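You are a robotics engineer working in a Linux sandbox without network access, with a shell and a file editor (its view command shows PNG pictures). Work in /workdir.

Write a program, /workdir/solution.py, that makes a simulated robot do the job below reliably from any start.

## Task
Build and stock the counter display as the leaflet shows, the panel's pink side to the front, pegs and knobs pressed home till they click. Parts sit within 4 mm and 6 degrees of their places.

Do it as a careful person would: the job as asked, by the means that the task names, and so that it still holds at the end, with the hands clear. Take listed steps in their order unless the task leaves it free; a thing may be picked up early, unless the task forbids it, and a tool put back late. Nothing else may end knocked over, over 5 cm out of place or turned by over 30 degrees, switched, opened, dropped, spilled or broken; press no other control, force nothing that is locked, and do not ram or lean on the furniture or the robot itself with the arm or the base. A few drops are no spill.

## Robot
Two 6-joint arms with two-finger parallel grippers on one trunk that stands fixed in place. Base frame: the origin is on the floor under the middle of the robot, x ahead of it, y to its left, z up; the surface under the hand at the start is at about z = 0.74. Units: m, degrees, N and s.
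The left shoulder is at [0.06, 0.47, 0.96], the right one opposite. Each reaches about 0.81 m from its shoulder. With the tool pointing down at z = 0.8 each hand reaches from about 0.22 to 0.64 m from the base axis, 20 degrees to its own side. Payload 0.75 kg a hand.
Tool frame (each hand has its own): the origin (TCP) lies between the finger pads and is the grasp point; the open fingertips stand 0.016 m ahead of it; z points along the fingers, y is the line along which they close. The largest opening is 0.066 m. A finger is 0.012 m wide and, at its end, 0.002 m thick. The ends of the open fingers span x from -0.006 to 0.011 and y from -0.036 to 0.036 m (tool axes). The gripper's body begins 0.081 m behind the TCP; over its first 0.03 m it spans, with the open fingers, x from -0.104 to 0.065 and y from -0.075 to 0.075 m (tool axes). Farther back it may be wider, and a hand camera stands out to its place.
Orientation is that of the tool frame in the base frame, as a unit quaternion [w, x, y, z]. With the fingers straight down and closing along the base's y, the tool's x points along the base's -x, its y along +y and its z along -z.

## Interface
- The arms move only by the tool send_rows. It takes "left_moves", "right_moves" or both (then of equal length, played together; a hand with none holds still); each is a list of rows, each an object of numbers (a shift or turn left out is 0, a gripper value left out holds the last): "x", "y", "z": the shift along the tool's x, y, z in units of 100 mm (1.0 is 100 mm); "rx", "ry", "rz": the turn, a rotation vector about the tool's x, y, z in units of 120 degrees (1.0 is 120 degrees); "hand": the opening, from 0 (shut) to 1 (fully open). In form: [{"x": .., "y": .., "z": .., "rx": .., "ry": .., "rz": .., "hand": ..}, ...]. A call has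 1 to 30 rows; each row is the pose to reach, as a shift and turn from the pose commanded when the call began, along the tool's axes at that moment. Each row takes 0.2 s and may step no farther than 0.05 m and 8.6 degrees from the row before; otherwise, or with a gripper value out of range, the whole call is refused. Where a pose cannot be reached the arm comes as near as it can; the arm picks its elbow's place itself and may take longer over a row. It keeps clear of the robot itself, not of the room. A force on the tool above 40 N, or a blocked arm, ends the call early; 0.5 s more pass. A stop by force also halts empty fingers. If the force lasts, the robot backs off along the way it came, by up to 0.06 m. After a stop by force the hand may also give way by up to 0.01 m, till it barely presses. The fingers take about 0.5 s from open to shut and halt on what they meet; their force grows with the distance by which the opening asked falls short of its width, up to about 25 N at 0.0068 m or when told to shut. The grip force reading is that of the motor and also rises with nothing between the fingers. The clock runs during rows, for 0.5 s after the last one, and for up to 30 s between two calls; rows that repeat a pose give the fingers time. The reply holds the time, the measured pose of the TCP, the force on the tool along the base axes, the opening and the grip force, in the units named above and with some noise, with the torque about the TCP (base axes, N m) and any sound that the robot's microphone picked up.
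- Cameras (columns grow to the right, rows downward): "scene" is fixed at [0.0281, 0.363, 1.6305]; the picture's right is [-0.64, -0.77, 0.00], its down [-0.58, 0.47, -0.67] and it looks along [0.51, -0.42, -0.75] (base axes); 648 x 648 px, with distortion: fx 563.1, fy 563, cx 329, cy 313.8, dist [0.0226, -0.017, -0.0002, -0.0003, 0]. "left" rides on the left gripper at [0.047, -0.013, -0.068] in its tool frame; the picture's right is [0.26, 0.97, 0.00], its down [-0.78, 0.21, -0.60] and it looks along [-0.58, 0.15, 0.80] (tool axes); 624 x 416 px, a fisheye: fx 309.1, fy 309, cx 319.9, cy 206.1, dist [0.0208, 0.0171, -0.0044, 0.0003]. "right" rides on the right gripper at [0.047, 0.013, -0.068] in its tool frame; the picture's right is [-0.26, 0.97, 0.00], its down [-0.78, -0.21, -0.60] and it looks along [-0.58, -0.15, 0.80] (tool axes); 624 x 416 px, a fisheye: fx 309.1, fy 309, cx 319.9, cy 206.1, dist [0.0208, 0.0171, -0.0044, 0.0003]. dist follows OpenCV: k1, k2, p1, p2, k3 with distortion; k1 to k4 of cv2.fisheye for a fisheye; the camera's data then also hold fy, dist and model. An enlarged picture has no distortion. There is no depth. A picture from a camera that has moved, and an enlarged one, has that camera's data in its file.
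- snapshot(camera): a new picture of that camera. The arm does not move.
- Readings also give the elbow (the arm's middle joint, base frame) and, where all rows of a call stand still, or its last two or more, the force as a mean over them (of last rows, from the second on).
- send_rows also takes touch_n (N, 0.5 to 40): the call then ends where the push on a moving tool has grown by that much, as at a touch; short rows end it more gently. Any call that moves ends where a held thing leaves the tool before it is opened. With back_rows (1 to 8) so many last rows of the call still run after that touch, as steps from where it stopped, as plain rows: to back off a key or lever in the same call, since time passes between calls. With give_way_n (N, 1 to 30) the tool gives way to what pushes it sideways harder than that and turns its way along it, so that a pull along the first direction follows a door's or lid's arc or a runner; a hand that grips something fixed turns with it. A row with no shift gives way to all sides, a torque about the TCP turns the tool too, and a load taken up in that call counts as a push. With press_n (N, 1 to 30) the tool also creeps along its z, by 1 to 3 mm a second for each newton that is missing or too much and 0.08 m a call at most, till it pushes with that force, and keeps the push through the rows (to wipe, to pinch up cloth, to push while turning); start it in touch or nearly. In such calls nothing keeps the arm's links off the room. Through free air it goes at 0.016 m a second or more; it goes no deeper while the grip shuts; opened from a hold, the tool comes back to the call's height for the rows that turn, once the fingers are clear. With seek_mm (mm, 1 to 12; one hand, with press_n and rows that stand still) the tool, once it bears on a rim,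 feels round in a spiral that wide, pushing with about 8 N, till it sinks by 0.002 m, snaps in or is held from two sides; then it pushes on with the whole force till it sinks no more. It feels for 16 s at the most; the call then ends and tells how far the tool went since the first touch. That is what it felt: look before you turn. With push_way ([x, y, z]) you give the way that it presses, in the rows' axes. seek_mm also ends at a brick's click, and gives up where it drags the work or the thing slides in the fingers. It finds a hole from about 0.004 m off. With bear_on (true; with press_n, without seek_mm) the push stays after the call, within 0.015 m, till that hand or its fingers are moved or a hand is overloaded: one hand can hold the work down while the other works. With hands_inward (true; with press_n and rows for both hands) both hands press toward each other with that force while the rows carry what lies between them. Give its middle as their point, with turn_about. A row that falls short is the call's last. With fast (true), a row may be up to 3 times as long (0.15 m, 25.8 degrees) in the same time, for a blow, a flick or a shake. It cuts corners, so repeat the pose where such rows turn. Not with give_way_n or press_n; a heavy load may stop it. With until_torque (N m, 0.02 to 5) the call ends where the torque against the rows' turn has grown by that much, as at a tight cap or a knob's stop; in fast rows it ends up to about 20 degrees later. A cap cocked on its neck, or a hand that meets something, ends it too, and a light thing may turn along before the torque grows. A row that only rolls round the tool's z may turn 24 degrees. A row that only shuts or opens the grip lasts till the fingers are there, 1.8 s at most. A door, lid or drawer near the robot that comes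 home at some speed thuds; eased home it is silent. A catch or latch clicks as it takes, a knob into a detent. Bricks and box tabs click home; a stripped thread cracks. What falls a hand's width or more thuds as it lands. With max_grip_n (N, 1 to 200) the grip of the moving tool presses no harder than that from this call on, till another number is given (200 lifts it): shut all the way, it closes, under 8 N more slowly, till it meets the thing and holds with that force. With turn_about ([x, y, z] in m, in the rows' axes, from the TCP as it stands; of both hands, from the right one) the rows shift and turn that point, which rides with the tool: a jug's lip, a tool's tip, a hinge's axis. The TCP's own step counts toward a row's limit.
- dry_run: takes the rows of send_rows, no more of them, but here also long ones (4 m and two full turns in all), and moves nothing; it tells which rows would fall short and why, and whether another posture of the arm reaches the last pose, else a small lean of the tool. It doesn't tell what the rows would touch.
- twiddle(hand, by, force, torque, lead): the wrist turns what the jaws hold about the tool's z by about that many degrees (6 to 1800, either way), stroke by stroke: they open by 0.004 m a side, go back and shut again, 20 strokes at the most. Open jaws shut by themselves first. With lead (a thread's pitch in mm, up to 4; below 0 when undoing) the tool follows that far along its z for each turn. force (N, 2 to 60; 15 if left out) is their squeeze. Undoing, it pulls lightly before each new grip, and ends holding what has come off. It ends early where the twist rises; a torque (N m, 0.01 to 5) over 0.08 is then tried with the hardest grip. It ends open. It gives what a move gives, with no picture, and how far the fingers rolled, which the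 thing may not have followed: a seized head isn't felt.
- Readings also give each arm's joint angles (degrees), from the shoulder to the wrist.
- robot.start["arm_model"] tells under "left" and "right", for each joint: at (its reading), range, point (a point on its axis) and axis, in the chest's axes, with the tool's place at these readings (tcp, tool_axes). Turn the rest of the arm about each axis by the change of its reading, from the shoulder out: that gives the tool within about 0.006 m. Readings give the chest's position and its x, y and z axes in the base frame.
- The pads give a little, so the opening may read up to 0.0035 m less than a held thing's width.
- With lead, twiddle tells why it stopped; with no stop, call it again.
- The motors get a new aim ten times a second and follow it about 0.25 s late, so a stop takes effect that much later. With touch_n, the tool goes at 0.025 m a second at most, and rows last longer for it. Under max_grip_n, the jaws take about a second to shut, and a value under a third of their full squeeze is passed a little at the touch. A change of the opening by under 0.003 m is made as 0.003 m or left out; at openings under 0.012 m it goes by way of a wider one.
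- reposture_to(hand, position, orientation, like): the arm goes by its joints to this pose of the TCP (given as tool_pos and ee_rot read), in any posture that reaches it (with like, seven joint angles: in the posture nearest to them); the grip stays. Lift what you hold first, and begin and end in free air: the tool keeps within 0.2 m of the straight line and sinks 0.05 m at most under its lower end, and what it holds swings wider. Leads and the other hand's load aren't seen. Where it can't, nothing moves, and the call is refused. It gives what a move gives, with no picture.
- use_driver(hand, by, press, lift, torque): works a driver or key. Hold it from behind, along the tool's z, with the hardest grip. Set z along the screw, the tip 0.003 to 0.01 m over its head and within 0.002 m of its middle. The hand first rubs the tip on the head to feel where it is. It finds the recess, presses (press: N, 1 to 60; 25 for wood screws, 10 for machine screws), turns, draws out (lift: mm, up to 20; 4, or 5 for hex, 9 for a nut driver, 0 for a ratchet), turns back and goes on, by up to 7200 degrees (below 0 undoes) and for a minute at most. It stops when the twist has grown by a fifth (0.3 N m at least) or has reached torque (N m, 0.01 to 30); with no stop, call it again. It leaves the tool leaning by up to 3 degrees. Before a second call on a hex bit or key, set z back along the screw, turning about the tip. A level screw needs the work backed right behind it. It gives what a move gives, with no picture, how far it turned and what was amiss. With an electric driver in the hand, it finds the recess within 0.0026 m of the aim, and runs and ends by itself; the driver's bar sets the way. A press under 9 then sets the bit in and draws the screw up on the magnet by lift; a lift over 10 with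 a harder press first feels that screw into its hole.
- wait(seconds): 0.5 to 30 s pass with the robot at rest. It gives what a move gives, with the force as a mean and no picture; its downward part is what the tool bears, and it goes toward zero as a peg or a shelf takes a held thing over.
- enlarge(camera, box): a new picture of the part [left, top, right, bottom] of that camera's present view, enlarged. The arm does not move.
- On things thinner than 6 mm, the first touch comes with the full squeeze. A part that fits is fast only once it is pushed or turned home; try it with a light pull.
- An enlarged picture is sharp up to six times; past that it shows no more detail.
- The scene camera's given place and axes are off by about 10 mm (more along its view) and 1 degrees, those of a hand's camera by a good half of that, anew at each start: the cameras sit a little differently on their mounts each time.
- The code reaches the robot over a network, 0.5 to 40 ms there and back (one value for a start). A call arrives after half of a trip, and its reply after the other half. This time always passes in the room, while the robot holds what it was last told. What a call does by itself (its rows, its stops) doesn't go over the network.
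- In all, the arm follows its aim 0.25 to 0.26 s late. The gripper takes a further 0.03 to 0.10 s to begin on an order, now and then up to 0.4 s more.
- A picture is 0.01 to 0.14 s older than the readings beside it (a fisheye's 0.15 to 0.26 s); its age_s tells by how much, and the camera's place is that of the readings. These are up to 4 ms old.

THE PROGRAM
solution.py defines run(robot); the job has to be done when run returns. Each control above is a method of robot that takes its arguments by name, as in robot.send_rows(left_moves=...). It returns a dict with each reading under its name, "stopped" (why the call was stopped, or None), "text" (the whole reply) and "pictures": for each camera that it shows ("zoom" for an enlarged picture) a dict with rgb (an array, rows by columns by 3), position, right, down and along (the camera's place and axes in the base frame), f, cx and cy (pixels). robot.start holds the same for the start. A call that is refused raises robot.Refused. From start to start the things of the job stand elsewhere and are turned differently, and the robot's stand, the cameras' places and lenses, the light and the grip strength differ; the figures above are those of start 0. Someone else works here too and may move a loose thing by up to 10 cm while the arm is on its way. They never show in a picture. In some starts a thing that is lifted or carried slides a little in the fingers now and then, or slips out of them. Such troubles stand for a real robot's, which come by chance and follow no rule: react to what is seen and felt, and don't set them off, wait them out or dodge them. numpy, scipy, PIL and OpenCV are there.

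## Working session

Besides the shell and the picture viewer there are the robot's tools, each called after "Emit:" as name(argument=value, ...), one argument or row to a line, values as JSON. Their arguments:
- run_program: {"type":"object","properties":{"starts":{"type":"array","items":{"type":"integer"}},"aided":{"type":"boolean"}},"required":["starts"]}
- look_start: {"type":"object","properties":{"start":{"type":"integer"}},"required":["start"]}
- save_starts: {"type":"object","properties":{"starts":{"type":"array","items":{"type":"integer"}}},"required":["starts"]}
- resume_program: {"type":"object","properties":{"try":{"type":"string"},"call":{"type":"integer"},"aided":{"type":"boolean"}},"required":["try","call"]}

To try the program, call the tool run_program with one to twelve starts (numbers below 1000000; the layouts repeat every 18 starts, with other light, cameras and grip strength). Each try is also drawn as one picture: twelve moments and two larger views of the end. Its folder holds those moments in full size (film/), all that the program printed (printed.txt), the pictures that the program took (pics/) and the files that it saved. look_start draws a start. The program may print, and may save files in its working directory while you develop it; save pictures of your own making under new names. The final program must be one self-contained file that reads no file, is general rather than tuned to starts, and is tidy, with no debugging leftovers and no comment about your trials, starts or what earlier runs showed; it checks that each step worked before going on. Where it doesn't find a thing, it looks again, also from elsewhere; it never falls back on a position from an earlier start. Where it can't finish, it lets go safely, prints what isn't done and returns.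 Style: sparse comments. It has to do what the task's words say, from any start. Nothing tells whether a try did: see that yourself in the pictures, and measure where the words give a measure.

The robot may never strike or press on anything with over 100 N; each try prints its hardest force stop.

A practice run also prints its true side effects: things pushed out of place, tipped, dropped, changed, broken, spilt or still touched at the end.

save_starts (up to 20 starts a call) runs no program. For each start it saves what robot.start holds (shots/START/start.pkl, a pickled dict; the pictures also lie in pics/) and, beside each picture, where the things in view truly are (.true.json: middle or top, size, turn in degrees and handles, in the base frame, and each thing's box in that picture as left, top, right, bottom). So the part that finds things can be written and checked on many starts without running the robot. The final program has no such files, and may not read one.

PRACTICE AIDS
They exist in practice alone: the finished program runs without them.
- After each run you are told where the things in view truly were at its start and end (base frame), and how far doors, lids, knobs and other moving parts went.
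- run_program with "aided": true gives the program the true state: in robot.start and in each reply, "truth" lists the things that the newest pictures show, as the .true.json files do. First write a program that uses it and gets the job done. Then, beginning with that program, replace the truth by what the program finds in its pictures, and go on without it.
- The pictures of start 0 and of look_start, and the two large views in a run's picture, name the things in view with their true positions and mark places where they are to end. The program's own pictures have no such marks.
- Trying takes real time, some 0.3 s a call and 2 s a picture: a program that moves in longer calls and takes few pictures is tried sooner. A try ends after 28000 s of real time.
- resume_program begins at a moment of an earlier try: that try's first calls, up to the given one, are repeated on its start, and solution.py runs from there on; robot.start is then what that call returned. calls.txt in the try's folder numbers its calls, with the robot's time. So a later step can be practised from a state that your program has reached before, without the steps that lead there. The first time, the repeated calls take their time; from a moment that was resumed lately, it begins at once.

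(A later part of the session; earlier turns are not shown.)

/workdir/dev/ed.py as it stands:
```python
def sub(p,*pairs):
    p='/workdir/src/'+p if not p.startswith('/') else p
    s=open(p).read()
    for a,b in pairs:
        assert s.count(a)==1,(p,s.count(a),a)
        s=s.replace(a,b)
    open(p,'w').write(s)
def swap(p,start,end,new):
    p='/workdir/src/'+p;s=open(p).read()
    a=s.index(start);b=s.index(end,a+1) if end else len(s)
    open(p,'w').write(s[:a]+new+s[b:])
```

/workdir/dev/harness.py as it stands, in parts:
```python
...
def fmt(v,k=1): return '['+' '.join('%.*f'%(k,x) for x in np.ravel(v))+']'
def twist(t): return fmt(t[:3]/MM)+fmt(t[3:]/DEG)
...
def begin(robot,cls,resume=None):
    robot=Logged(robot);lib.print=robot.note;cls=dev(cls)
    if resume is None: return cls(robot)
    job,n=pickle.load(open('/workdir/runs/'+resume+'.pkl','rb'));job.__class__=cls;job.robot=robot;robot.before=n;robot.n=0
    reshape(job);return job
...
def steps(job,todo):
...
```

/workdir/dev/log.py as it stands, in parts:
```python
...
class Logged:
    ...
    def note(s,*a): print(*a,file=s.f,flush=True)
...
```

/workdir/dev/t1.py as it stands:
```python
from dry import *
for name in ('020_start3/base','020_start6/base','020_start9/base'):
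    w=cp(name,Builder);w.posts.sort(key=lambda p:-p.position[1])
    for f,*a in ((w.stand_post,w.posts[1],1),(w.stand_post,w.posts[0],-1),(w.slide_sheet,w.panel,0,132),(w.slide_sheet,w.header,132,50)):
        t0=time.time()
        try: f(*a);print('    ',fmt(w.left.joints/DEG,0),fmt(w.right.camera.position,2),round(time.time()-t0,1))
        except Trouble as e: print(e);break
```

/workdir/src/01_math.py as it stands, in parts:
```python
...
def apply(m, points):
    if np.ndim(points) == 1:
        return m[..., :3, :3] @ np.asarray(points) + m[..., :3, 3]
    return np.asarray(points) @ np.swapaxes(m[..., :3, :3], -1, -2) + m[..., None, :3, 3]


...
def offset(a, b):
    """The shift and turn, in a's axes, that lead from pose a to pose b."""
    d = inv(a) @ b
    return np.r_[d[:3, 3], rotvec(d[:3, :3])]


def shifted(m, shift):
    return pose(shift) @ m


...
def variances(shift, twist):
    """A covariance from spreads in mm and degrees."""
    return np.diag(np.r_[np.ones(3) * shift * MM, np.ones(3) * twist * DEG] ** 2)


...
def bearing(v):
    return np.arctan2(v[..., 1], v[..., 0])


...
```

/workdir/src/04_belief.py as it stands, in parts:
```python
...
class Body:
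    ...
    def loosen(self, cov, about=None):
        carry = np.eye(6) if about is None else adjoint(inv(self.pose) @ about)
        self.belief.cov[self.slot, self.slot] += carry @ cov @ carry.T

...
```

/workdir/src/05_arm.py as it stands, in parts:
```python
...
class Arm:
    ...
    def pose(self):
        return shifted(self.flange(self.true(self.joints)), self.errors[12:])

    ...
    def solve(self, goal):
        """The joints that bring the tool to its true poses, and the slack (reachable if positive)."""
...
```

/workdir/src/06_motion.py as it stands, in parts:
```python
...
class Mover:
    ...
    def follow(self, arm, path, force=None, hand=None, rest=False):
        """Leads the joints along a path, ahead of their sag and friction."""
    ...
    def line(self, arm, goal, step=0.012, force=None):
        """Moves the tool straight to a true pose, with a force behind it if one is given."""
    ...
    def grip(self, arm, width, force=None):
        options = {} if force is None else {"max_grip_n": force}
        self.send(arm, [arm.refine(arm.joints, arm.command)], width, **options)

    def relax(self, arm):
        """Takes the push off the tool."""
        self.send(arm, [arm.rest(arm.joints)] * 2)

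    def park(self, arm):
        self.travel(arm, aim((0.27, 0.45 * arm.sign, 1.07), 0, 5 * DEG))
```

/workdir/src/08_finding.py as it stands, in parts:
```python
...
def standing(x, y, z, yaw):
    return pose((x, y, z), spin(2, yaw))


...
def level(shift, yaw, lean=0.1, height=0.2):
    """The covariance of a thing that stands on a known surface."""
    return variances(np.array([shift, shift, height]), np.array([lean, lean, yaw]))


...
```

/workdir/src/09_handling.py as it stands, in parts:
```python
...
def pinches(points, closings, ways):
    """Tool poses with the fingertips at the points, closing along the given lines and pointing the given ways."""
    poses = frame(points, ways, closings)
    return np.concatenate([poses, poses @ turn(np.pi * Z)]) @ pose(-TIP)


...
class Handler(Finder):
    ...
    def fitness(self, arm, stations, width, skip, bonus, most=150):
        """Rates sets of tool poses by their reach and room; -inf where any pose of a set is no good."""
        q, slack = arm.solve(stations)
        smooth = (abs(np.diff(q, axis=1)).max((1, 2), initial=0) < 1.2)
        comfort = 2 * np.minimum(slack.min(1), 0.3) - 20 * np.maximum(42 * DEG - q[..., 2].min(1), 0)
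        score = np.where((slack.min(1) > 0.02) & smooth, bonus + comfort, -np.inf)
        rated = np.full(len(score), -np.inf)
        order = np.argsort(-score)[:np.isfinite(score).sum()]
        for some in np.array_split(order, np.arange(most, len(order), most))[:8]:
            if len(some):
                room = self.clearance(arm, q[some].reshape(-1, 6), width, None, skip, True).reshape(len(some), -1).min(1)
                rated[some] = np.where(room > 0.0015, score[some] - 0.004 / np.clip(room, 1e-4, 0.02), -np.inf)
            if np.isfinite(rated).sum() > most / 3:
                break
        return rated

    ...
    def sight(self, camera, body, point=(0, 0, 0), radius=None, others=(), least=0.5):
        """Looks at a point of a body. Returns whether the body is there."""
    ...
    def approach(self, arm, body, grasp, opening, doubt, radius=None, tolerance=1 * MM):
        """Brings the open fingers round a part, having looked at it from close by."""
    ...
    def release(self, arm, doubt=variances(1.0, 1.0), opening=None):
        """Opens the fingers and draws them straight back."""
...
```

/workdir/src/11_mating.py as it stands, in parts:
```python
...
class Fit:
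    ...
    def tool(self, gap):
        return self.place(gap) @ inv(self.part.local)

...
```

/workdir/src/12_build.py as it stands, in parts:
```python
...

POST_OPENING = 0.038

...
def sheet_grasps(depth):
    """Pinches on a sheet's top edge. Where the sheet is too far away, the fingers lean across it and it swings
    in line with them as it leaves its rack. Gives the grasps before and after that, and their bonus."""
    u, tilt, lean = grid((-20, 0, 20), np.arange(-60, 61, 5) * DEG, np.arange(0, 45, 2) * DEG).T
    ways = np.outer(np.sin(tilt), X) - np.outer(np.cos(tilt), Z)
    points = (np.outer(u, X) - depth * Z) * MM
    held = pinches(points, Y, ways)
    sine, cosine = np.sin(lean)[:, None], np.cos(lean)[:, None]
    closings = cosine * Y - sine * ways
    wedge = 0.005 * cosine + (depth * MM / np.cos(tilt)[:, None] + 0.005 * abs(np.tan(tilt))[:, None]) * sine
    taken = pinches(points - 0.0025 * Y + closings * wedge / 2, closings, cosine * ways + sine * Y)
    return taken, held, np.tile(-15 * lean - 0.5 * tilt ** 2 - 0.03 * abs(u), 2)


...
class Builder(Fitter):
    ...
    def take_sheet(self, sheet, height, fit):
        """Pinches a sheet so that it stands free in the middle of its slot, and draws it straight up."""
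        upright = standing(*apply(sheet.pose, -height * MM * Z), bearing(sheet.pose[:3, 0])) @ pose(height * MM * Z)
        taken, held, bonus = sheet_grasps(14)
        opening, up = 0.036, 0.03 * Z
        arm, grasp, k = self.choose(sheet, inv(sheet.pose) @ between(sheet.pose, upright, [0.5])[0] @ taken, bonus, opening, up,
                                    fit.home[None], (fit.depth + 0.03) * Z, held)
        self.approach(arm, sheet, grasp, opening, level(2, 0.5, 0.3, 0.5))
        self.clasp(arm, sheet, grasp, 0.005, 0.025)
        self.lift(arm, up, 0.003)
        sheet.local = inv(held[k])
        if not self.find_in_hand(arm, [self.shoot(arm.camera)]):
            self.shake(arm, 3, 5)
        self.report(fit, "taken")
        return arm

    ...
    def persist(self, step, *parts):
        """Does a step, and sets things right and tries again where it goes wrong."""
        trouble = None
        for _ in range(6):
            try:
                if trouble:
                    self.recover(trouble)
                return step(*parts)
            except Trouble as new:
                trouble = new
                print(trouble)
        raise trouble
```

```bash
cd /workdir && cat > solution.py <<'E'
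import sys; sys.path.insert(0,'/workdir/dev')
from harness import *
def run(robot):
    w=begin(robot,Builder,'030_start3/post2');arm=w.left;sheet=w.panel;note=w.robot.note
    w.park(w.right)
    for u,tilt,depth,q3,back in ((-20,40,10,30,0),(-20,40,10,30,3),(-32,40,16.5,30,0),(-20,40,14,30,0),(-20,40,7,30,0)):
        upright=standing(*apply(sheet.pose,-.132*Z),bearing(sheet.pose[:3,0]))@pose(.132*Z-back*MM*Y)
        lean=np.arange(0,45,.25)*DEG;t=tilt*DEG
        way=np.sin(t)*X-np.cos(t)*Z;s,c=np.sin(lean)[:,None],np.cos(lean)[:,None]
        cl=c*Y-s*way;wedge=.005*c+(depth*MM/np.cos(t)+.005*np.tan(t))*s
        G=pinches((u*X-depth*Z)*MM-.0025*Y+cl*wedge/2,cl,c*way+s*Y)
        q,sl=arm.solve(upright@G)
        ok=np.flatnonzero((q[:,2]>q3*DEG)&(sl>0)&(G[:,0,0]<0))
        k=ok[(ok%len(lean)).argmin()];grasp=inv(sheet.pose)@upright@G[k]
        note('TRY',u,tilt,depth,q3,back,'lean',lean[k%len(lean)]/DEG,'q',fmt(q[k]/DEG,0),'wedge',wedge[k%len(lean)],'panel lean',sheet.pose[0,2]/DEG)
        try: w.approach(arm,sheet,grasp,.04,level(2,.5,.3,.5))
        except Trouble as e: note(e);break
        note('miss',twist(offset(sheet.pose@grasp,arm.tool.pose)),fmt(arm.joints/DEG))
        w.grip(arm,0);start=arm.tool.pose;w0=arm.width
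        for f in (2,4,6,8,10,13):
            rise=(arm.tool.pose-start)[2,3]
            goal=shifted(start,(max(rise,0)+.002)*Z);qq=arm.solve(goal)[0]
            w.follow(arm,[qq],f*Z)
            note('  f',f,'moved',fmt((arm.tool.pose-start)[:3,3]/MM),'dw %.1f'%((arm.width-w0)/MM))
            if (arm.tool.pose-start)[2,3]>.008 or arm.width<.003: break
        p=w.robot.snapshot(camera='left');note([t for t in p.get('truth',[]) if 'panel' in str(t)])
        w.line(arm,start,.004);w.relax(arm);w.release(arm)
        foot=sheet.pose@pose(-.132*Z);sheet.loosen(variances(np.array([2,.5,.1]),np.array([4,0,0])),foot)
        w.sight(arm.camera,sheet)
E
```

```text
(no output)
```

Emit:
resume_program(
  try="030_start3",
  call=180,
  aided=true,
)

```text
start 3: the program ran to its end; ended at 402 s after 77 calls; force stops 0; side effects: none; picture: runs/032_start3/film.png
truly, at the start (base frame, m): display base middle [0.566, -0.106, 0.757], turned -87.0 degrees; grooved post middle [0.555, 0.28, 0.854], turned -180.0 degrees; grooved post middle [0.555, 0.21, 0.854], turned -180.0 degrees; pink peg panel middle [0.746, 0.2, 0.81], turned -90.0 degrees; header sign middle [0.695, 0.2, 0.769], turned -90.0 degrees; red hair tie card middle [0.625, -0.442, 0.784], turned -90.0 degrees; yellow hair tie card middle [0.565, -0.358, 0.784], turned -90.0 degrees; blue hair tie card middle [0.625, -0.358, 0.784], turned -90.0 degrees; purple hair tie card middle [0.565, -0.442, 0.784], turned -90.0 degrees; black elastics tub middle [0.41, -0.153, 0.761], turned 78.0 degrees; orange elastics tub middle [0.589, 0.129, 0.761], turned -105.0 degrees; green elastics tub middle [0.328, -0.154, 0.761], turned -139.0 degrees; pink post knob middle [0.46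, 0.248, 0.76], turned -90.0 degrees; pink post knob middle [0.361, 0.002, 0.752], turned 44.0 degrees; display peg middle [0.466, -0.331, 0.761], turned -90.0 degrees; display peg middle [0.466, -0.377, 0.761], turned -90.0 degrees
truly, at the end (base frame, m): display base middle [0.361, -0.009, 0.757], turned -87.0 degrees; grooved post middle [0.401, 0.135, 0.858], turned -87.0 degrees; grooved post middle [0.416, -0.149, 0.858], turned 93.0 degrees; pink peg panel middle [0.754, 0.198, 0.81], turned -90.0 degrees; header sign middle [0.695, 0.2, 0.769], turned -90.0 degrees; red hair tie card middle [0.625, -0.442, 0.784], turned -90.0 degrees; yellow hair tie card middle [0.565, -0.358, 0.784], turned -90.0 degrees; blue hair tie card middle [0.625, -0.358, 0.784], turned -90.0 degrees; purple hair tie card middle [0.565, -0.442, 0.784], turned -90.0 degrees; black elastics tub middle [0.34, -0.32, 0.761], turned 18.0 degrees; orange elastics tub middle [0.379, 0.241, 0.761], turned -105.0 degrees; green elastics tub middle [0.261, -0.301, 0.761], turned -169.0 degrees; pink post knob middle [0.46, 0.248, 0.76], turned -90.0 degrees; pink post knob middle [0.28, 0.238, 0.752], turned -16.0 degrees; display peg middle [0.466, -0.331, 0.761], turned -90.0 degrees; display peg middle [0.466, -0.377, 0.761], turned -90.0 degrees
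```

```bash
cd /workdir && ./lg 032 | sed "s/'name': 'pink peg panel', //; s/'size': [^]]*], //; s/, 'box.*//" | head -130
```

```text
#181 {'right': 30} [0.2717, -0.4485, 1.0673] F[8.9, 2.0, 5.5] w0.026 g0.0
#182 {'right': 1} [0.2717, -0.4482, 1.0671] F[2.1, 1.5, 2.6] w0.026 g0.2
TRY -20 40 10 30 0 lean 29.500000000000004 q [13 64 30 35 47 -82] wedge [0.0128] panel lean -1.9995791074061273
#183 reposture_to {'hand': 'left'} [0.3533, 0.1274, 0.8458] F[1.9, -1.3, -1.8] w0.0379 g0.0
#184 {'left': 30} [0.5772, 0.1236, 1.0227] F[-13.9, 10.7, -2.6] w0.0409 g0.1
#185 {'left': 18} [0.7219, 0.2527, 0.9142] F[17.6, -2.2, 1.1] w0.0409 g0.0
   see 0186_000_l panel 0.88 185 [-0.6 -0.1 1.2][-0.2 0.6 0.0]
#187 {'left': 6} [0.7319, 0.2394, 0.8998] F[-18.3, 4.2, 1.6] w0.0409 g0.0
   see 0188_001_l panel 0.88 200 [-0.7 0.6 0.1][-0.1 0.2 0.2]
#189 {'left': 7} [0.7437, 0.2268, 0.8849] F[-28.2, 6.4, 0.7] w0.0409 g0.0
miss [-0.4 -0.4 0.6][0.0 -0.1 0.3] [13.0 64.5 29.0 33.6 48.3 -80.9]
#190 {'left': 1} [0.7429, 0.2263, 0.8858] F[-29.0, 6.62, 1.81] w0.0103 g33.2
#191 {'left': 2} [0.7418, 0.2238, 0.8891] F[25.9, -5.5, -7.3] w0.01 g33.5
  f 2 moved [-1.1 -2.4 3.3] dw -0.3
#192 {'left': 2} [0.7414, 0.2232, 0.8949] F[-3.4, 0.0, -10.1] w0.0099 g33.2
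  f 4 moved [-1.5 -3.0 9.1] dw -0.4
[{'centre': [0.748, 0.199, 0.818], 'yaw': -90.0, 'tilt': 91, 'foot_top_z': [0.748, 0.887]}]
#194 {'left': 7} [0.7434, 0.2254, 0.8861] F[22.8, -5.3, 7.9] w0.01 g32.5
#195 {'left': 2} [0.7417, 0.2248, 0.8875] F[-19.5, 3.8, -1.6] w0.0099 g33.1
#196 {'left': 1} [0.7441, 0.2241, 0.8995] F[-25.29, 4.75, -0.37] w0.0399 g0.1
#197 {'left': 8} [0.7201, 0.2509, 0.9278] F[29.7, -6.0, -1.5] w0.0399 g0.0
   see 0198_002_l panel 0.93 186 [1.9 5.5 0.4][-2.4 0.1 0.2]
TRY -20 40 10 30 3 lean 28.0 q [13 64 30 35 49 -82] wedge [0.0125] panel lean 0.7448680590529076
#199 {'left': 6} [0.7167, 0.255, 0.9124] F[-6.1, 1.1, -2.4] w0.0399 g0.0
   see 0200_003_l panel 0.87 222 [-1.6 -0.7 -0.3][-0.4 0.5 0.4]
#201 {'left': 6} [0.7269, 0.2409, 0.8998] F[-27.7, 4.4, 0.2] w0.0399 g0.0
#202 {'left': 2} [0.7289, 0.2405, 0.8996] F[-23.6, 4.1, 0.8] w0.0399 g0.0
   see 0203_004_l panel 0.71 174 [-0.1 -0.1 0.3][-0.2 -0.1 0.2]
#204 {'left': 7} [0.7388, 0.2292, 0.8846] F[-28.9, 6.6, 0.1] w0.0399 g0.1
miss [0.5 -0.3 0.3][0.1 0.2 -0.0] [12.8 63.4 30.8 34.0 49.2 -80.5]
#205 {'left': 1} [0.7392, 0.2282, 0.8852] F[-21.09, 5.11, 1.96] w0.01 g33.2
#206 {'left': 2} [0.7379, 0.2263, 0.8937] F[-4.7, 1.0, -6.9] w0.0096 g33.1
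  f 2 moved [-1.3 -1.8 8.5] dw -0.4
[{'centre': [0.746, 0.197, 0.817], 'yaw': -90.0, 'tilt': 93, 'foot_top_z': [0.749, 0.886]}]
#208 {'left': 6} [0.7383, 0.2286, 0.8856] F[-14.3, 4.0, 5.4] w0.0095 g32.7
#209 {'left': 2} [0.7388, 0.2287, 0.8858] F[8.6, -0.8, 0.2] w0.0095 g33.0
#210 {'left': 1} [0.7379, 0.229, 0.8853] F[4.52, -0.64, -2.27] w0.0405 g0.1
#211 {'left': 8} [0.7166, 0.2549, 0.9159] F[29.3, -5.5, -1.6] w0.0405 g0.1
   see 0212_005_l panel 0.90 206 [-0.3 -5.4 0.6][2.2 0.1 0.1]
TRY -32 40 16.5 30 0 lean 27.25 q [11 64 31 36 50 -83] wedge [0.0162] panel lean -0.9479424274055939
#213 reposture_to {'hand': 'left'} [0.717, 0.2553, 0.9165] F[-1.3, 0.4, -2.6] w0.0405 g0.0
#214 {'left': 6} [0.7198, 0.2694, 0.9059] F[-8.2, -0.3, -2.5] w0.0405 g0.0
   see 0215_006_l panel 0.91 230 [-0.3 -0.6 -0.1][-0.1 0.1 0.4]
#216 {'left': 6} [0.7306, 0.2561, 0.8938] F[-27.4, 5.1, 0.6] w0.0405 g0.0
   see 0217_007_l panel 0.80 191 [-0.2 -0.0 -0.2][-0.1 -0.1 0.1]
#218 {'left': 7} [0.7412, 0.2436, 0.8799] F[-8.7, 1.6, 2.6] w0.0405 g0.0
miss [-0.6 0.2 -0.4][0.2 -0.1 0.3] [11.2 63.6 31.4 36.0 49.7 -83.2]
#219 {'left': 1} [0.7412, 0.2432, 0.8794] F[-0.39, 1.8, 4.67] w0.0132 g32.9
#220 {'left': 2} [0.7409, 0.2427, 0.8864] F[-7.5, 1.4, -8.8] w0.0097 g32.6
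  f 2 moved [-0.3 -0.5 7.0] dw -3.5
#221 {'left': 2} [0.7411, 0.2408, 0.8942] F[-32.7, 4.6, -1.5] w0.0097 g32.9
  f 4 moved [-0.1 -2.3 14.7] dw -3.5
[{'centre': [0.748, 0.197, 0.817], 'yaw': -90.0, 'tilt': 91, 'foot_top_z': [0.748, 0.886]}]
#223 {'left': 8} [0.7425, 0.2432, 0.8858] F[-1.9, 1.6, 7.0] w0.0097 g32.7
#224 {'left': 2} [0.7415, 0.2432, 0.8862] F[-3.7, 1.1, -0.7] w0.0097 g33.2
#225 {'left': 1} [0.7423, 0.2433, 0.8887] F[-9.09, 1.56, -1.5] w0.0398 g0.1
#226 {'left': 8} [0.7201, 0.2702, 0.9189] F[29.2, -3.5, -1.2] w0.0398 g0.1
   see 0227_008_l panel 0.85 187 [-0.8 5.7 0.4][-2.6 0.1 -0.1]
TRY -20 40 14 30 0 lean 27.25 q [12 64 31 35 49 -82] wedge [0.0147] panel lean 1.861255852666531
#228 {'left': 6} [0.7196, 0.2593, 0.9128] F[20.1, -2.5, 0.9] w0.0398 g0.1
   see 0229_009_l panel 0.82 200 [-0.7 0.8 0.6][-0.1 0.1 0.6]
#230 {'left': 6} [0.7301, 0.2453, 0.898] F[-28.2, 5.4, -0.9] w0.0398 g0.0
   see 0231_010_l panel 0.81 201 [-0.2 -1.8 -0.5][-0.1 -0.1 -0.1]
#232 {'left': 7} [0.739, 0.2334, 0.8829] F[-29.6, 6.2, 0.1] w0.0398 g0.0
miss [-0.4 0.2 -0.5][-0.2 0.1 -0.1] [12.4 62.6 32.9 34.9 48.0 -81.2]
#233 {'left': 1} [0.7389, 0.2326, 0.8835] F[-29.27, 6.66, 1.88] w0.0109 g33.3
#234 {'left': 2} [0.7378, 0.2326, 0.8857] F[-2.1, 0.4, -9.5] w0.0099 g32.9
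  f 2 moved [-1.1 0.0 2.2] dw -1.0
#235 {'left': 2} [0.7388, 0.2307, 0.8888] F[-29.4, 5.7, -2.2] w0.0097 g33.2
  f 4 moved [-0.1 -1.9 5.3] dw -1.2
#236 {'left': 2} [0.7395, 0.2294, 0.8981] F[-2.3, -0.7, -10.7] w0.0097 g33.6
  f 6 moved [0.6 -3.1 14.5] dw -1.2
[{'centre': [0.747, 0.196, 0.82], 'yaw': -90.0, 'tilt': 92, 'foot_top_z': [0.75, 0.891]}]
#238 {'left': 9} [0.7404, 0.2333, 0.886] F[23.8, -3.7, 7.9] w0.0097 g32.7
#239 {'left': 2} [0.74, 0.2331, 0.8863] F[26.3, -3.4, 3.0] w0.0096 g33.5
#240 {'left': 1} [0.7402, 0.2332, 0.8863] F[9.51, -1.56, -1.01] w0.0396 g0.0
#241 {'left': 8} [0.7178, 0.2592, 0.9164] F[28.1, -4.9, -2.2] w0.0396 g0.1
   see 0242_011_l panel 0.93 215 [-0.5 -4.4 0.4][1.7 0.1 -0.2]
TRY -20 40 7 30 0 lean 26.0 q [12 63 30 35 51 -81] wedge [0.0103] panel lean 0.3464382378774864
#243 reposture_to {'hand': 'left'} [0.7181, 0.2588, 0.9177] F[-14.1, 1.6, -3.1] w0.0396 g0.0
#244 {'left': 6} [0.7161, 0.2607, 0.9194] F[0.3, -0.2, -1.1] w0.0396 g0.0
   see 0245_012_l panel 0.93 210 [0.5 -0.2 0.3][0.0 0.2 -0.0]
#246 {'left': 6} [0.7264, 0.2452, 0.9059] F[-27.9, 5.6, -0.2] w0.0396 g0.0
#247 {'left': 2} [0.7261, 0.245, 0.9028] F[-27.1, 4.3, 1.0] w0.0396 g0.1
   see 0248_013_l panel 0.77 176 [-0.2 -0.0 -0.8][-0.1 0.0 0.1]
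#249 {'left': 7} [0.7369, 0.2327, 0.8893] F[-28.0, 6.1, 0.8] w0.0396 g0.0
miss [-0.8 0.1 -0.4][-0.1 -0.0 0.1] [12.2 63.1 30.4 34.6 51.0 -80.6]
#250 {'left': 1} [0.737, 0.2324, 0.8895] F[-23.03, 5.03, 1.46] w0.0 g26.1
#251 {'left': 2} [0.7387, 0.2307, 0.9037] F[-4.8, 0.6, -6.2] w0.0 g26.4
  f 2 moved [1.7 -1.7 14.1] dw 0.0
[{'centre': [0.754, 0.198, 0.81], 'yaw': -90.0, 'tilt': 84, 'foot_top_z': [0.744, 0.876]}]
#253 {'left': 8} [0.7368, 0.233, 0.8854] F[8.5, -1.4, 4.3] w0.0 g26.0
#254 {'left': 2} [0.7379, 0.2321, 0.8955] F[-24.9, 4.6, -1.4] w0.0 g25.4
#255 {'left': 1} [0.7382, 0.2321, 0.8947] F[2.54, -0.29, 1.5] w0.04 g0.1
#256 {'left': 8} [0.7179, 0.2579, 0.9252] F[31.0, -5.6, -1.5] w0.04 g0.2
   see 0257_014_l panel 0.92 240 [2.5 15.6 0.2][-7.2 0.0 -0.2]
```

```bash
cd /workdir/dev && python3 - <<'E'
from ed import *
sub('09_handling.py',("42 * DEG - q","29 * DEG - q"))
sub('12_build.py',("sheet_grasps(14)","sheet_grasps(11)"),("opening, up = 0.036, 0.03 * Z","opening, up = 0.04, 0.032 * Z - 0.003 * upright[:3, 1]"),
("np.arange(0, 45, 2)","np.arange(0, 40, 1.5)"),("0.03 * abs(u)","0.015 * abs(u)"))
E
timeout 500 python3 t1.py 2>&1 | grep -i "panel\|header"
cat > ../solution.py <<'E'
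import sys; sys.path.insert(0,'/workdir/dev')
from harness import *
def run(robot):
    job=begin(robot,Builder,'030_start3/post2');w=job
    steps(job,[('panel',w.slide_sheet,w.panel,0,132)])
E
sed -i 's/for _ in range(6):/for _ in range(TRIES):/; s/^POST_OPENING = 0.038/POST_OPENING = 0.038\nTRIES = 6/' ../src/12_build.py; echo "lib.TRIES=2" >> harness.py
```

```text
GRASP panel left [-2.0 5.2 -8.3] z [0.49 0.51 -0.71] x [-0.82 -0.01 -0.57] -8.63
GRASP header left [-20.7 2.3 -10.1] z [0.55 0.25 -0.79] x [-0.82 -0.00 -0.57] -4.25
GRASP panel left [-2.2 4.2 -8.0] z [0.48 0.54 -0.69] x [-0.82 -0.01 -0.57] -9.17
GRASP header left [-20.8 2.0 -9.9] z [0.48 0.28 -0.83] x [0.86 0.00 0.50] -4.6
GRASP panel left [-2.1 5.3 -8.1] z [0.48 0.53 -0.70] x [-0.82 -0.01 -0.57] -9.2
GRASP header left [-20.7 1.9 -9.9] z [0.48 0.28 -0.83] x [0.87 0.00 0.50] -4.61
```

Emit:
resume_program(
  try="030_start3",
  call=180,
)

```text
start 3: the program ran to its end; ended at 388 s after 48 calls; force stops 0; side effects: none; picture: runs/033_start3/film.png
truly, at the start (base frame, m): display base middle [0.566, -0.106, 0.757], turned -87.0 degrees; grooved post middle [0.555, 0.28, 0.854], turned -180.0 degrees; grooved post middle [0.555, 0.21, 0.854], turned -180.0 degrees; pink peg panel middle [0.746, 0.2, 0.81], turned -90.0 degrees; header sign middle [0.695, 0.2, 0.769], turned -90.0 degrees; red hair tie card middle [0.625, -0.442, 0.784], turned -90.0 degrees; yellow hair tie card middle [0.565, -0.358, 0.784], turned -90.0 degrees; blue hair tie card middle [0.625, -0.358, 0.784], turned -90.0 degrees; purple hair tie card middle [0.565, -0.442, 0.784], turned -90.0 degrees; black elastics tub middle [0.41, -0.153, 0.761], turned 78.0 degrees; orange elastics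 tub middle [0.589, 0.129, 0.761], turned -105.0 degrees; green elastics tub middle [0.328, -0.154, 0.761], turned -139.0 degrees; pink post knob middle [0.46, 0.248, 0.76], turned -90.0 degrees; pink post knob middle [0.361, 0.002, 0.752], turned 44.0 degrees; display peg middle [0.466, -0.331, 0.761], turned -90.0 degrees; display peg middle [0.466, -0.377, 0.761], turned -90.0 degrees
truly, at the end (base frame, m): display base middle [0.361, -0.009, 0.757], turned -87.0 degrees; grooved post middle [0.4, 0.135, 0.858], turned -87.0 degrees; grooved post middle [0.416, -0.149, 0.858], turned 93.0 degrees; pink peg panel middle [0.408, -0.005, 0.84], turned -87.0 degrees; header sign middle [0.695, 0.2, 0.769], turned -90.0 degrees; red hair tie card middle [0.625, -0.442, 0.784], turned -90.0 degrees; yellow hair tie card middle [0.565, -0.358, 0.784], turned -90.0 degrees; blue hair tie card middle [0.625, -0.358, 0.784], turned -90.0 degrees; purple hair tie card middle [0.565, -0.442, 0.784], turned -90.0 degrees; black elastics tub middle [0.34, -0.32, 0.761], turned 18.0 degrees; orange elastics tub middle [0.379, 0.241, 0.761], turned -105.0 degrees; green elastics tub middle [0.261, -0.301, 0.761], turned -169.0 degrees; pink post knob middle [0.46, 0.248, 0.76], turned -90.0 degrees; pink post knob middle [0.28, 0.238, 0.752], turned -16.0 degrees; display peg middle [0.466, -0.331, 0.761], turned -90.0 degrees; display peg middle [0.466, -0.377, 0.761], turned -90.0 degrees
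FAILED panel lib.Lost: the panel is not where it was
```

```bash
cd /workdir && ./lg 033 | head -130
```

```text
STEP panel t=310.0
GRASP panel left [-2.0 5.2 -8.3] z [0.49 0.51 -0.71] x [-0.82 -0.01 -0.57] -8.67
#181 reposture_to {'hand': 'left'} [0.3537, 0.1274, 0.8445] F[0.3, -2.1, -3.0] w0.0379 g0.1
#182 {'left': 30} [0.5952, 0.1363, 0.9583] F[-16.3, 8.5, -2.6] w0.0409 g0.1
#183 {'left': 9} [0.7165, 0.2274, 0.9147] F[12.9, -3.4, 1.0] w0.0409 g0.2
   see 0184_000_l panel 0.86 190 [0.8 1.6 1.1][-1.1 1.3 0.6]
#185 {'left': 6} [0.7306, 0.2139, 0.9012] F[-28.5, 8.0, -0.4] w0.0409 g0.1
   see 0186_001_l panel 0.88 204 [-0.1 -0.8 0.2][-0.4 0.1 0.3]
#187 {'left': 7} [0.7415, 0.2035, 0.8852] F[-26.9, 8.3, 0.8] w0.0409 g0.0
#188 {'left': 1} [0.7407, 0.2029, 0.8854] F[-26.81, 8.7, 1.3] w0.0109 g33.6
#189 {'left': 15} [0.7372, 0.1986, 0.9271] F[18.7, -6.0, -2.3] w0.0042 g32.9
   see 0190_002_l panel 0.14 12 [0.3 0.9 0.4][0.5 1.1 -2.5]
   see 0190_002_l panel 0.69 56 [-0.4 -0.9 -5.9][0.4 -1.5 -2.1]
   see 0190_002_l panel 0.81 66 [0.1 -0.1 0.8][-0.1 2.0 -0.9]
  > taken panel aside [358.5 213.6 -0.3 427.5 225.9 -0.3] gaps [-164.1 -165.2] sd [9.72 7.44 5.52] tilt [25.9 3.6 14.5]
#191 {'right': 30} [0.2715, -0.4481, 1.0676] F[9.9, 3.0, 5.8] w0.026 g0.1
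#192 {'right': 2} [0.2712, -0.4482, 1.0674] F[0.0, -1.1, -0.1] w0.026 g0.1
#193 {'left': 19} [0.4056, -0.0047, 1.1369] F[14.8, -13.7, 9.1] w0.0042 g32.9
#194 {'right': 22} [0.2859, -0.053, 1.0324] F[0.2, 3.3, 1.3] w0.026 g0.0
   see 0195_003_r base 0.99 111 [-0.6 -2.2 -0.7][-0.0 0.1 0.5]
   see 0195_003_r post 0.95 84 [0.2 0.8 -0.4][-0.2 0.3 -0.1]
   see 0195_003_r post 0.96 261 [-0.4 -0.0 -0.1][-0.1 -0.0 0.1]
   see 0195_003_r panel 0.92 249 [3.0 -1.9 -1.1][-1.0 1.3 1.6]
   see 0196_004_l panel 0.89 136 [-0.4 0.5 0.2][0.4 0.1 -0.6]
   see 0195_003_r panel 0.92 240 [2.9 -2.7 -1.2][-0.5 1.3 1.6]
   see 0196_004_l panel 0.90 132 [-0.3 1.9 0.5][-0.0 0.1 -0.8]
  > regarded panel aside [-3.8 -1.2 -0.0 0.4 -0.9 0.0] gaps [34.7 27.6] sd [0.92 0.76 0.64] tilt [-0.7 1.5 0.9]
#197 {'left': 6} [0.4058, -0.0017, 1.1175] F[18.1, -19.3, 9.8] w0.0042 g33.3
#198 {'left': 4} [0.4067, -0.0005, 1.1117] F[16.6, -16.9, 7.4] w0.0042 g33.1
   see 0199_005_r post 0.75 162 [0.4 0.9 -0.3][0.2 -0.2 -0.2]
   see 0199_005_r post out of sight
   see 0199_005_r base out of sight
   see 0199_005_r panel 0.86 83 [-0.1 -0.2 -0.2][0.0 -0.2 0.1]
   see 0200_006_r post out of sight
   see 0200_006_r post 0.88 98 [-0.6 0.6 0.1][0.0 0.1 0.0]
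   see 0200_006_r base out of sight
   see 0200_006_r panel out of sight
  > seen panel aside [-0.0 0.8 -0.0 1.5 0.8 0.0] gaps [5.2 5.4] sd [0.67 0.62 0.39] tilt [-0.2 -0.0 0.3]
#201 {'left': 3} [0.4057, -0.001, 1.1104] F[17.3, -17.0, 7.8] w0.0042 g32.7
  > eased panel aside [-0.5 0.5 -0.0 -0.2 0.5 -0.0] gaps [4.1 3.9] sd [0.67 0.63 0.40] tilt [-0.2 0.0 0.1]
#202 {'left': 10} [0.4047, -0.0015, 1.0988] F[18.0, -17.8, 7.8] w0.0042 g32.9
  > pecked panel aside [-1.4 0.3 -0.0 -1.5 0.3 -0.0] gaps [-7.1 -7.9] sd [0.72 0.66 0.46] tilt [-0.2 0.2 -0.0]
   see 0203_007_r post 0.63 117 [-0.2 -0.3 -0.1][0.1 -0.1 -0.0]
   see 0203_007_r post out of sight
   see 0203_007_r base out of sight
   see 0203_007_r panel 0.99 85 [-0.2 -0.1 0.1][0.3 -0.1 0.1]
   see 0204_008_r post out of sight
   see 0204_008_r post 0.86 103 [-0.2 0.1 0.0][0.0 0.0 0.0]
   see 0204_008_r base out of sight
   see 0204_008_r panel out of sight
  > seen panel aside [-0.8 0.4 -0.0 -0.5 0.4 -0.0] gaps [-7.2 -7.8] sd [0.81 0.76 0.47] tilt [0.0 0.1 0.1]
#205 {'left': 12} [0.4056, -0.0017, 1.0523] F[1.4, -2.4, 5.7] w0.0042 g33.0
   see 0206_009_r post 0.83 117 [0.0 0.2 -0.0][0.2 -0.2 -0.1]
   see 0206_009_r post out of sight
   see 0206_009_r base out of sight
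   see 0206_009_r panel 0.75 150 [-0.4 0.1 -0.5][0.5 0.1 0.0]
   see 0207_010_r post out of sight
   see 0207_010_r post 0.71 137 [-0.2 -0.0 0.0][0.0 0.1 0.0]
   see 0207_010_r base out of sight
   see 0207_010_r panel 1.00 25 [0.0 0.0 0.0][0.0 -0.0 0.0]
  > seen panel aside [1.5 0.4 0.0 1.0 0.4 0.0] gaps [-53.8 -54.5] sd [0.49 0.49 0.32] tilt [0.5 0.1 -0.1]
#208 {'left': 11} [0.4055, -0.001, 1.0066] F[1.9, -2.2, 4.8] w0.0042 g33.3
   see 0209_011_r post 0.82 108 [-0.2 -0.2 -0.0][0.1 -0.0 -0.0]
   see 0209_011_r post out of sight
   see 0209_011_r base out of sight
   see 0209_011_r panel 0.78 164 [0.7 0.0 -0.3][0.1 -0.0 0.1]
   see 0210_012_r post out of sight
   see 0210_012_r post 0.73 81 [0.0 -0.3 -0.0][-0.0 -0.0 0.0]
   see 0210_012_r base out of sight
   see 0210_012_r panel out of sight
  > seen panel aside [0.4 -0.3 0.0 0.8 -0.3 0.0] gaps [-99.9 -99.8] sd [0.83 0.56 0.34] tilt [0.3 -0.0 0.1]
#211 {'left': 12} [0.4063, -0.0004, 0.9621] F[1.7, -2.9, 5.2] w0.0042 g32.6
   see 0212_013_r post 0.82 133 [0.1 0.1 0.0][0.0 -0.0 -0.1]
   see 0212_013_r post out of sight
   see 0212_013_r base out of sight
   see 0212_013_r panel 0.89 100 [1.7 0.3 -0.2][-0.1 -0.1 -0.4]
   see 0213_014_r post out of sight
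   see 0213_014_r post 0.86 93 [0.0 -0.3 -0.0][-0.0 -0.0 0.1]
   see 0213_014_r base out of sight
   see 0213_014_r panel 0.49 36 [-0.1 0.0 -0.1][0.0 0.0 -0.0]
  > seen panel aside [1.1 -1.2 0.0 0.5 -1.2 0.0] gaps [-144.2 -144.7] sd [1.20 0.66 0.54] tilt [0.1 0.1 -0.1]
#214 {'left': 7} [0.4055, 0.0008, 0.9422] F[1.7, -1.3, 3.5] w0.0042 g33.4
   see 0215_015_r post 0.81 92 [-0.2 -0.3 -0.2][0.0 0.0 -0.0]
   see 0215_015_r post out of sight
   see 0215_015_r base out of sight
   see 0215_015_r panel 1.00 70 [1.4 0.1 0.0][0.1 -0.2 -0.2]
   see 0216_016_r post out of sight
   see 0216_016_r post 0.89 114 [-0.4 -0.1 -0.1][-0.1 -0.1 -0.0]
   see 0216_016_r base out of sight
   see 0216_016_r panel 0.65 60 [0.1 -0.1 0.1][0.1 -0.0 0.0]
  > seen panel aside [1.3 -2.3 0.0 -1.3 -2.4 0.0] gaps [-164.5 -163.5] sd [1.40 0.57 0.61] tilt [0.1 -0.2 -0.6]
#217 {'left': 9} [0.406, 0.0024, 0.9204] F[4.4, -4.4, 8.7] w0.0042 g32.7
  > pushed panel aside [0.1 -1.0 0.0 -0.1 -1.0 0.0] gaps [-186.3 -185.1] sd [1.44 0.67 0.69] tilt [-0.0 -0.2 -0.0]
   see 0218_017_r post 0.57 43 [-0.2 -0.2 0.1][-0.0 0.0 0.0]
   see 0218_017_r post out of sight
   see 0218_017_r base out of sight
   see 0218_017_r panel 1.00 14 [0.0 -0.0 -0.0][0.1 0.0 0.1]
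   see 0219_018_r post out of sight
   see 0219_018_r post 0.65 90 [-0.1 -0.0 0.0][0.0 0.0 -0.0]
   see 0219_018_r base out of sight
   see 0219_018_r panel 0.79 23 [-0.0 0.0 0.1][0.1 -0.1 -0.0]
  > seen panel aside [0.6 -1.1 0.0 0.5 -1.1 0.0] gaps [-186.2 -184.9] sd [1.65 1.11 0.90] tilt [0.2 -0.3 -0.0]
#220 {'left': 2} [0.4064, 0.0024, 0.9206] F[4.9, -3.9, -2.3] w0.0042 g32.7
#221 {'left': 1} [0.4062, 0.0023, 0.9207] F[4.27, -4.09, -2.09] w0.0203 g0.1
#222 {'left': 8} [0.4036, 0.0292, 0.9588] F[11.6, -12.5, -2.6] w0.0203 g0.1
   see 0223_019_r post 0.94 66 [-0.2 -0.4 -0.5][-0.0 0.1 -0.0]
   see 0223_019_r post 0.97 190 [0.1 -0.1 -0.0][-0.0 0.0 -0.0]
   see 0223_019_r base 1.00 51 [0.5 -0.0 0.2][0.0 -0.1 0.0]
   see 0223_019_r panel 0.95 220 [-2.8 2.1 -2.3][1.7 1.7 2.0]
  > left panel ((0.94827586), (220.0)) [-2.1 2.5 -2.6][2.0 1.3 2.1]
the panel is not in its place
GRASP panel right [-21.1 2.2 -11.2] z [-0.64 -0.01 -0.77] x [0.77 -0.01 -0.64] -0.22
#224 reposture_to {'hand': 'left'} [0.4044, 0.0289, 0.9592] F[2.6, -2.5, -0.2] w0.0203 g0.2
#225 {'left': 24} [0.266, 0.4483, 1.0672] F[-0.5, 0.9, -3.1] w0.0203 g0.0
#226 {'right': 30} [0.4136, -0.018, 0.9406] F[-12.4, -10.5, -0.9] w0.0399 g0.1
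#227 {'right': 1} [0.4135, -0.0179, 0.9408] F[-1.2, 0.3, -2.2] w0.0399 g0.1
   see 0228_020_r panel 0.48 77 [-0.7 -0.5 0.1][0.1 -1.2 -2.6]
the panel is not where it was
Traceback (most recent call last):
  File "/workdir/dev/harness.py", line 78, in steps
    try: job.persist(f,*a)
         ~~~~~~~~~~~^^^^^^
  File "/workdir/src/12_build.py", line 104, in persist
    raise trouble
  File "/workdir/src/12_build.py", line 100, in persist
    return step(*parts)
  File "/workdir/src/12_build.py", line 75, in slide_sheet
    arm = self.holder(sheet) or self.take_sheet(sheet, height, fit)
                                ~~~~~~~~~~~~~~~^^^^^^^^^^^^^^^^^^^^
  File "/workdir/src/12_build.py", line 63, in take_sheet
```

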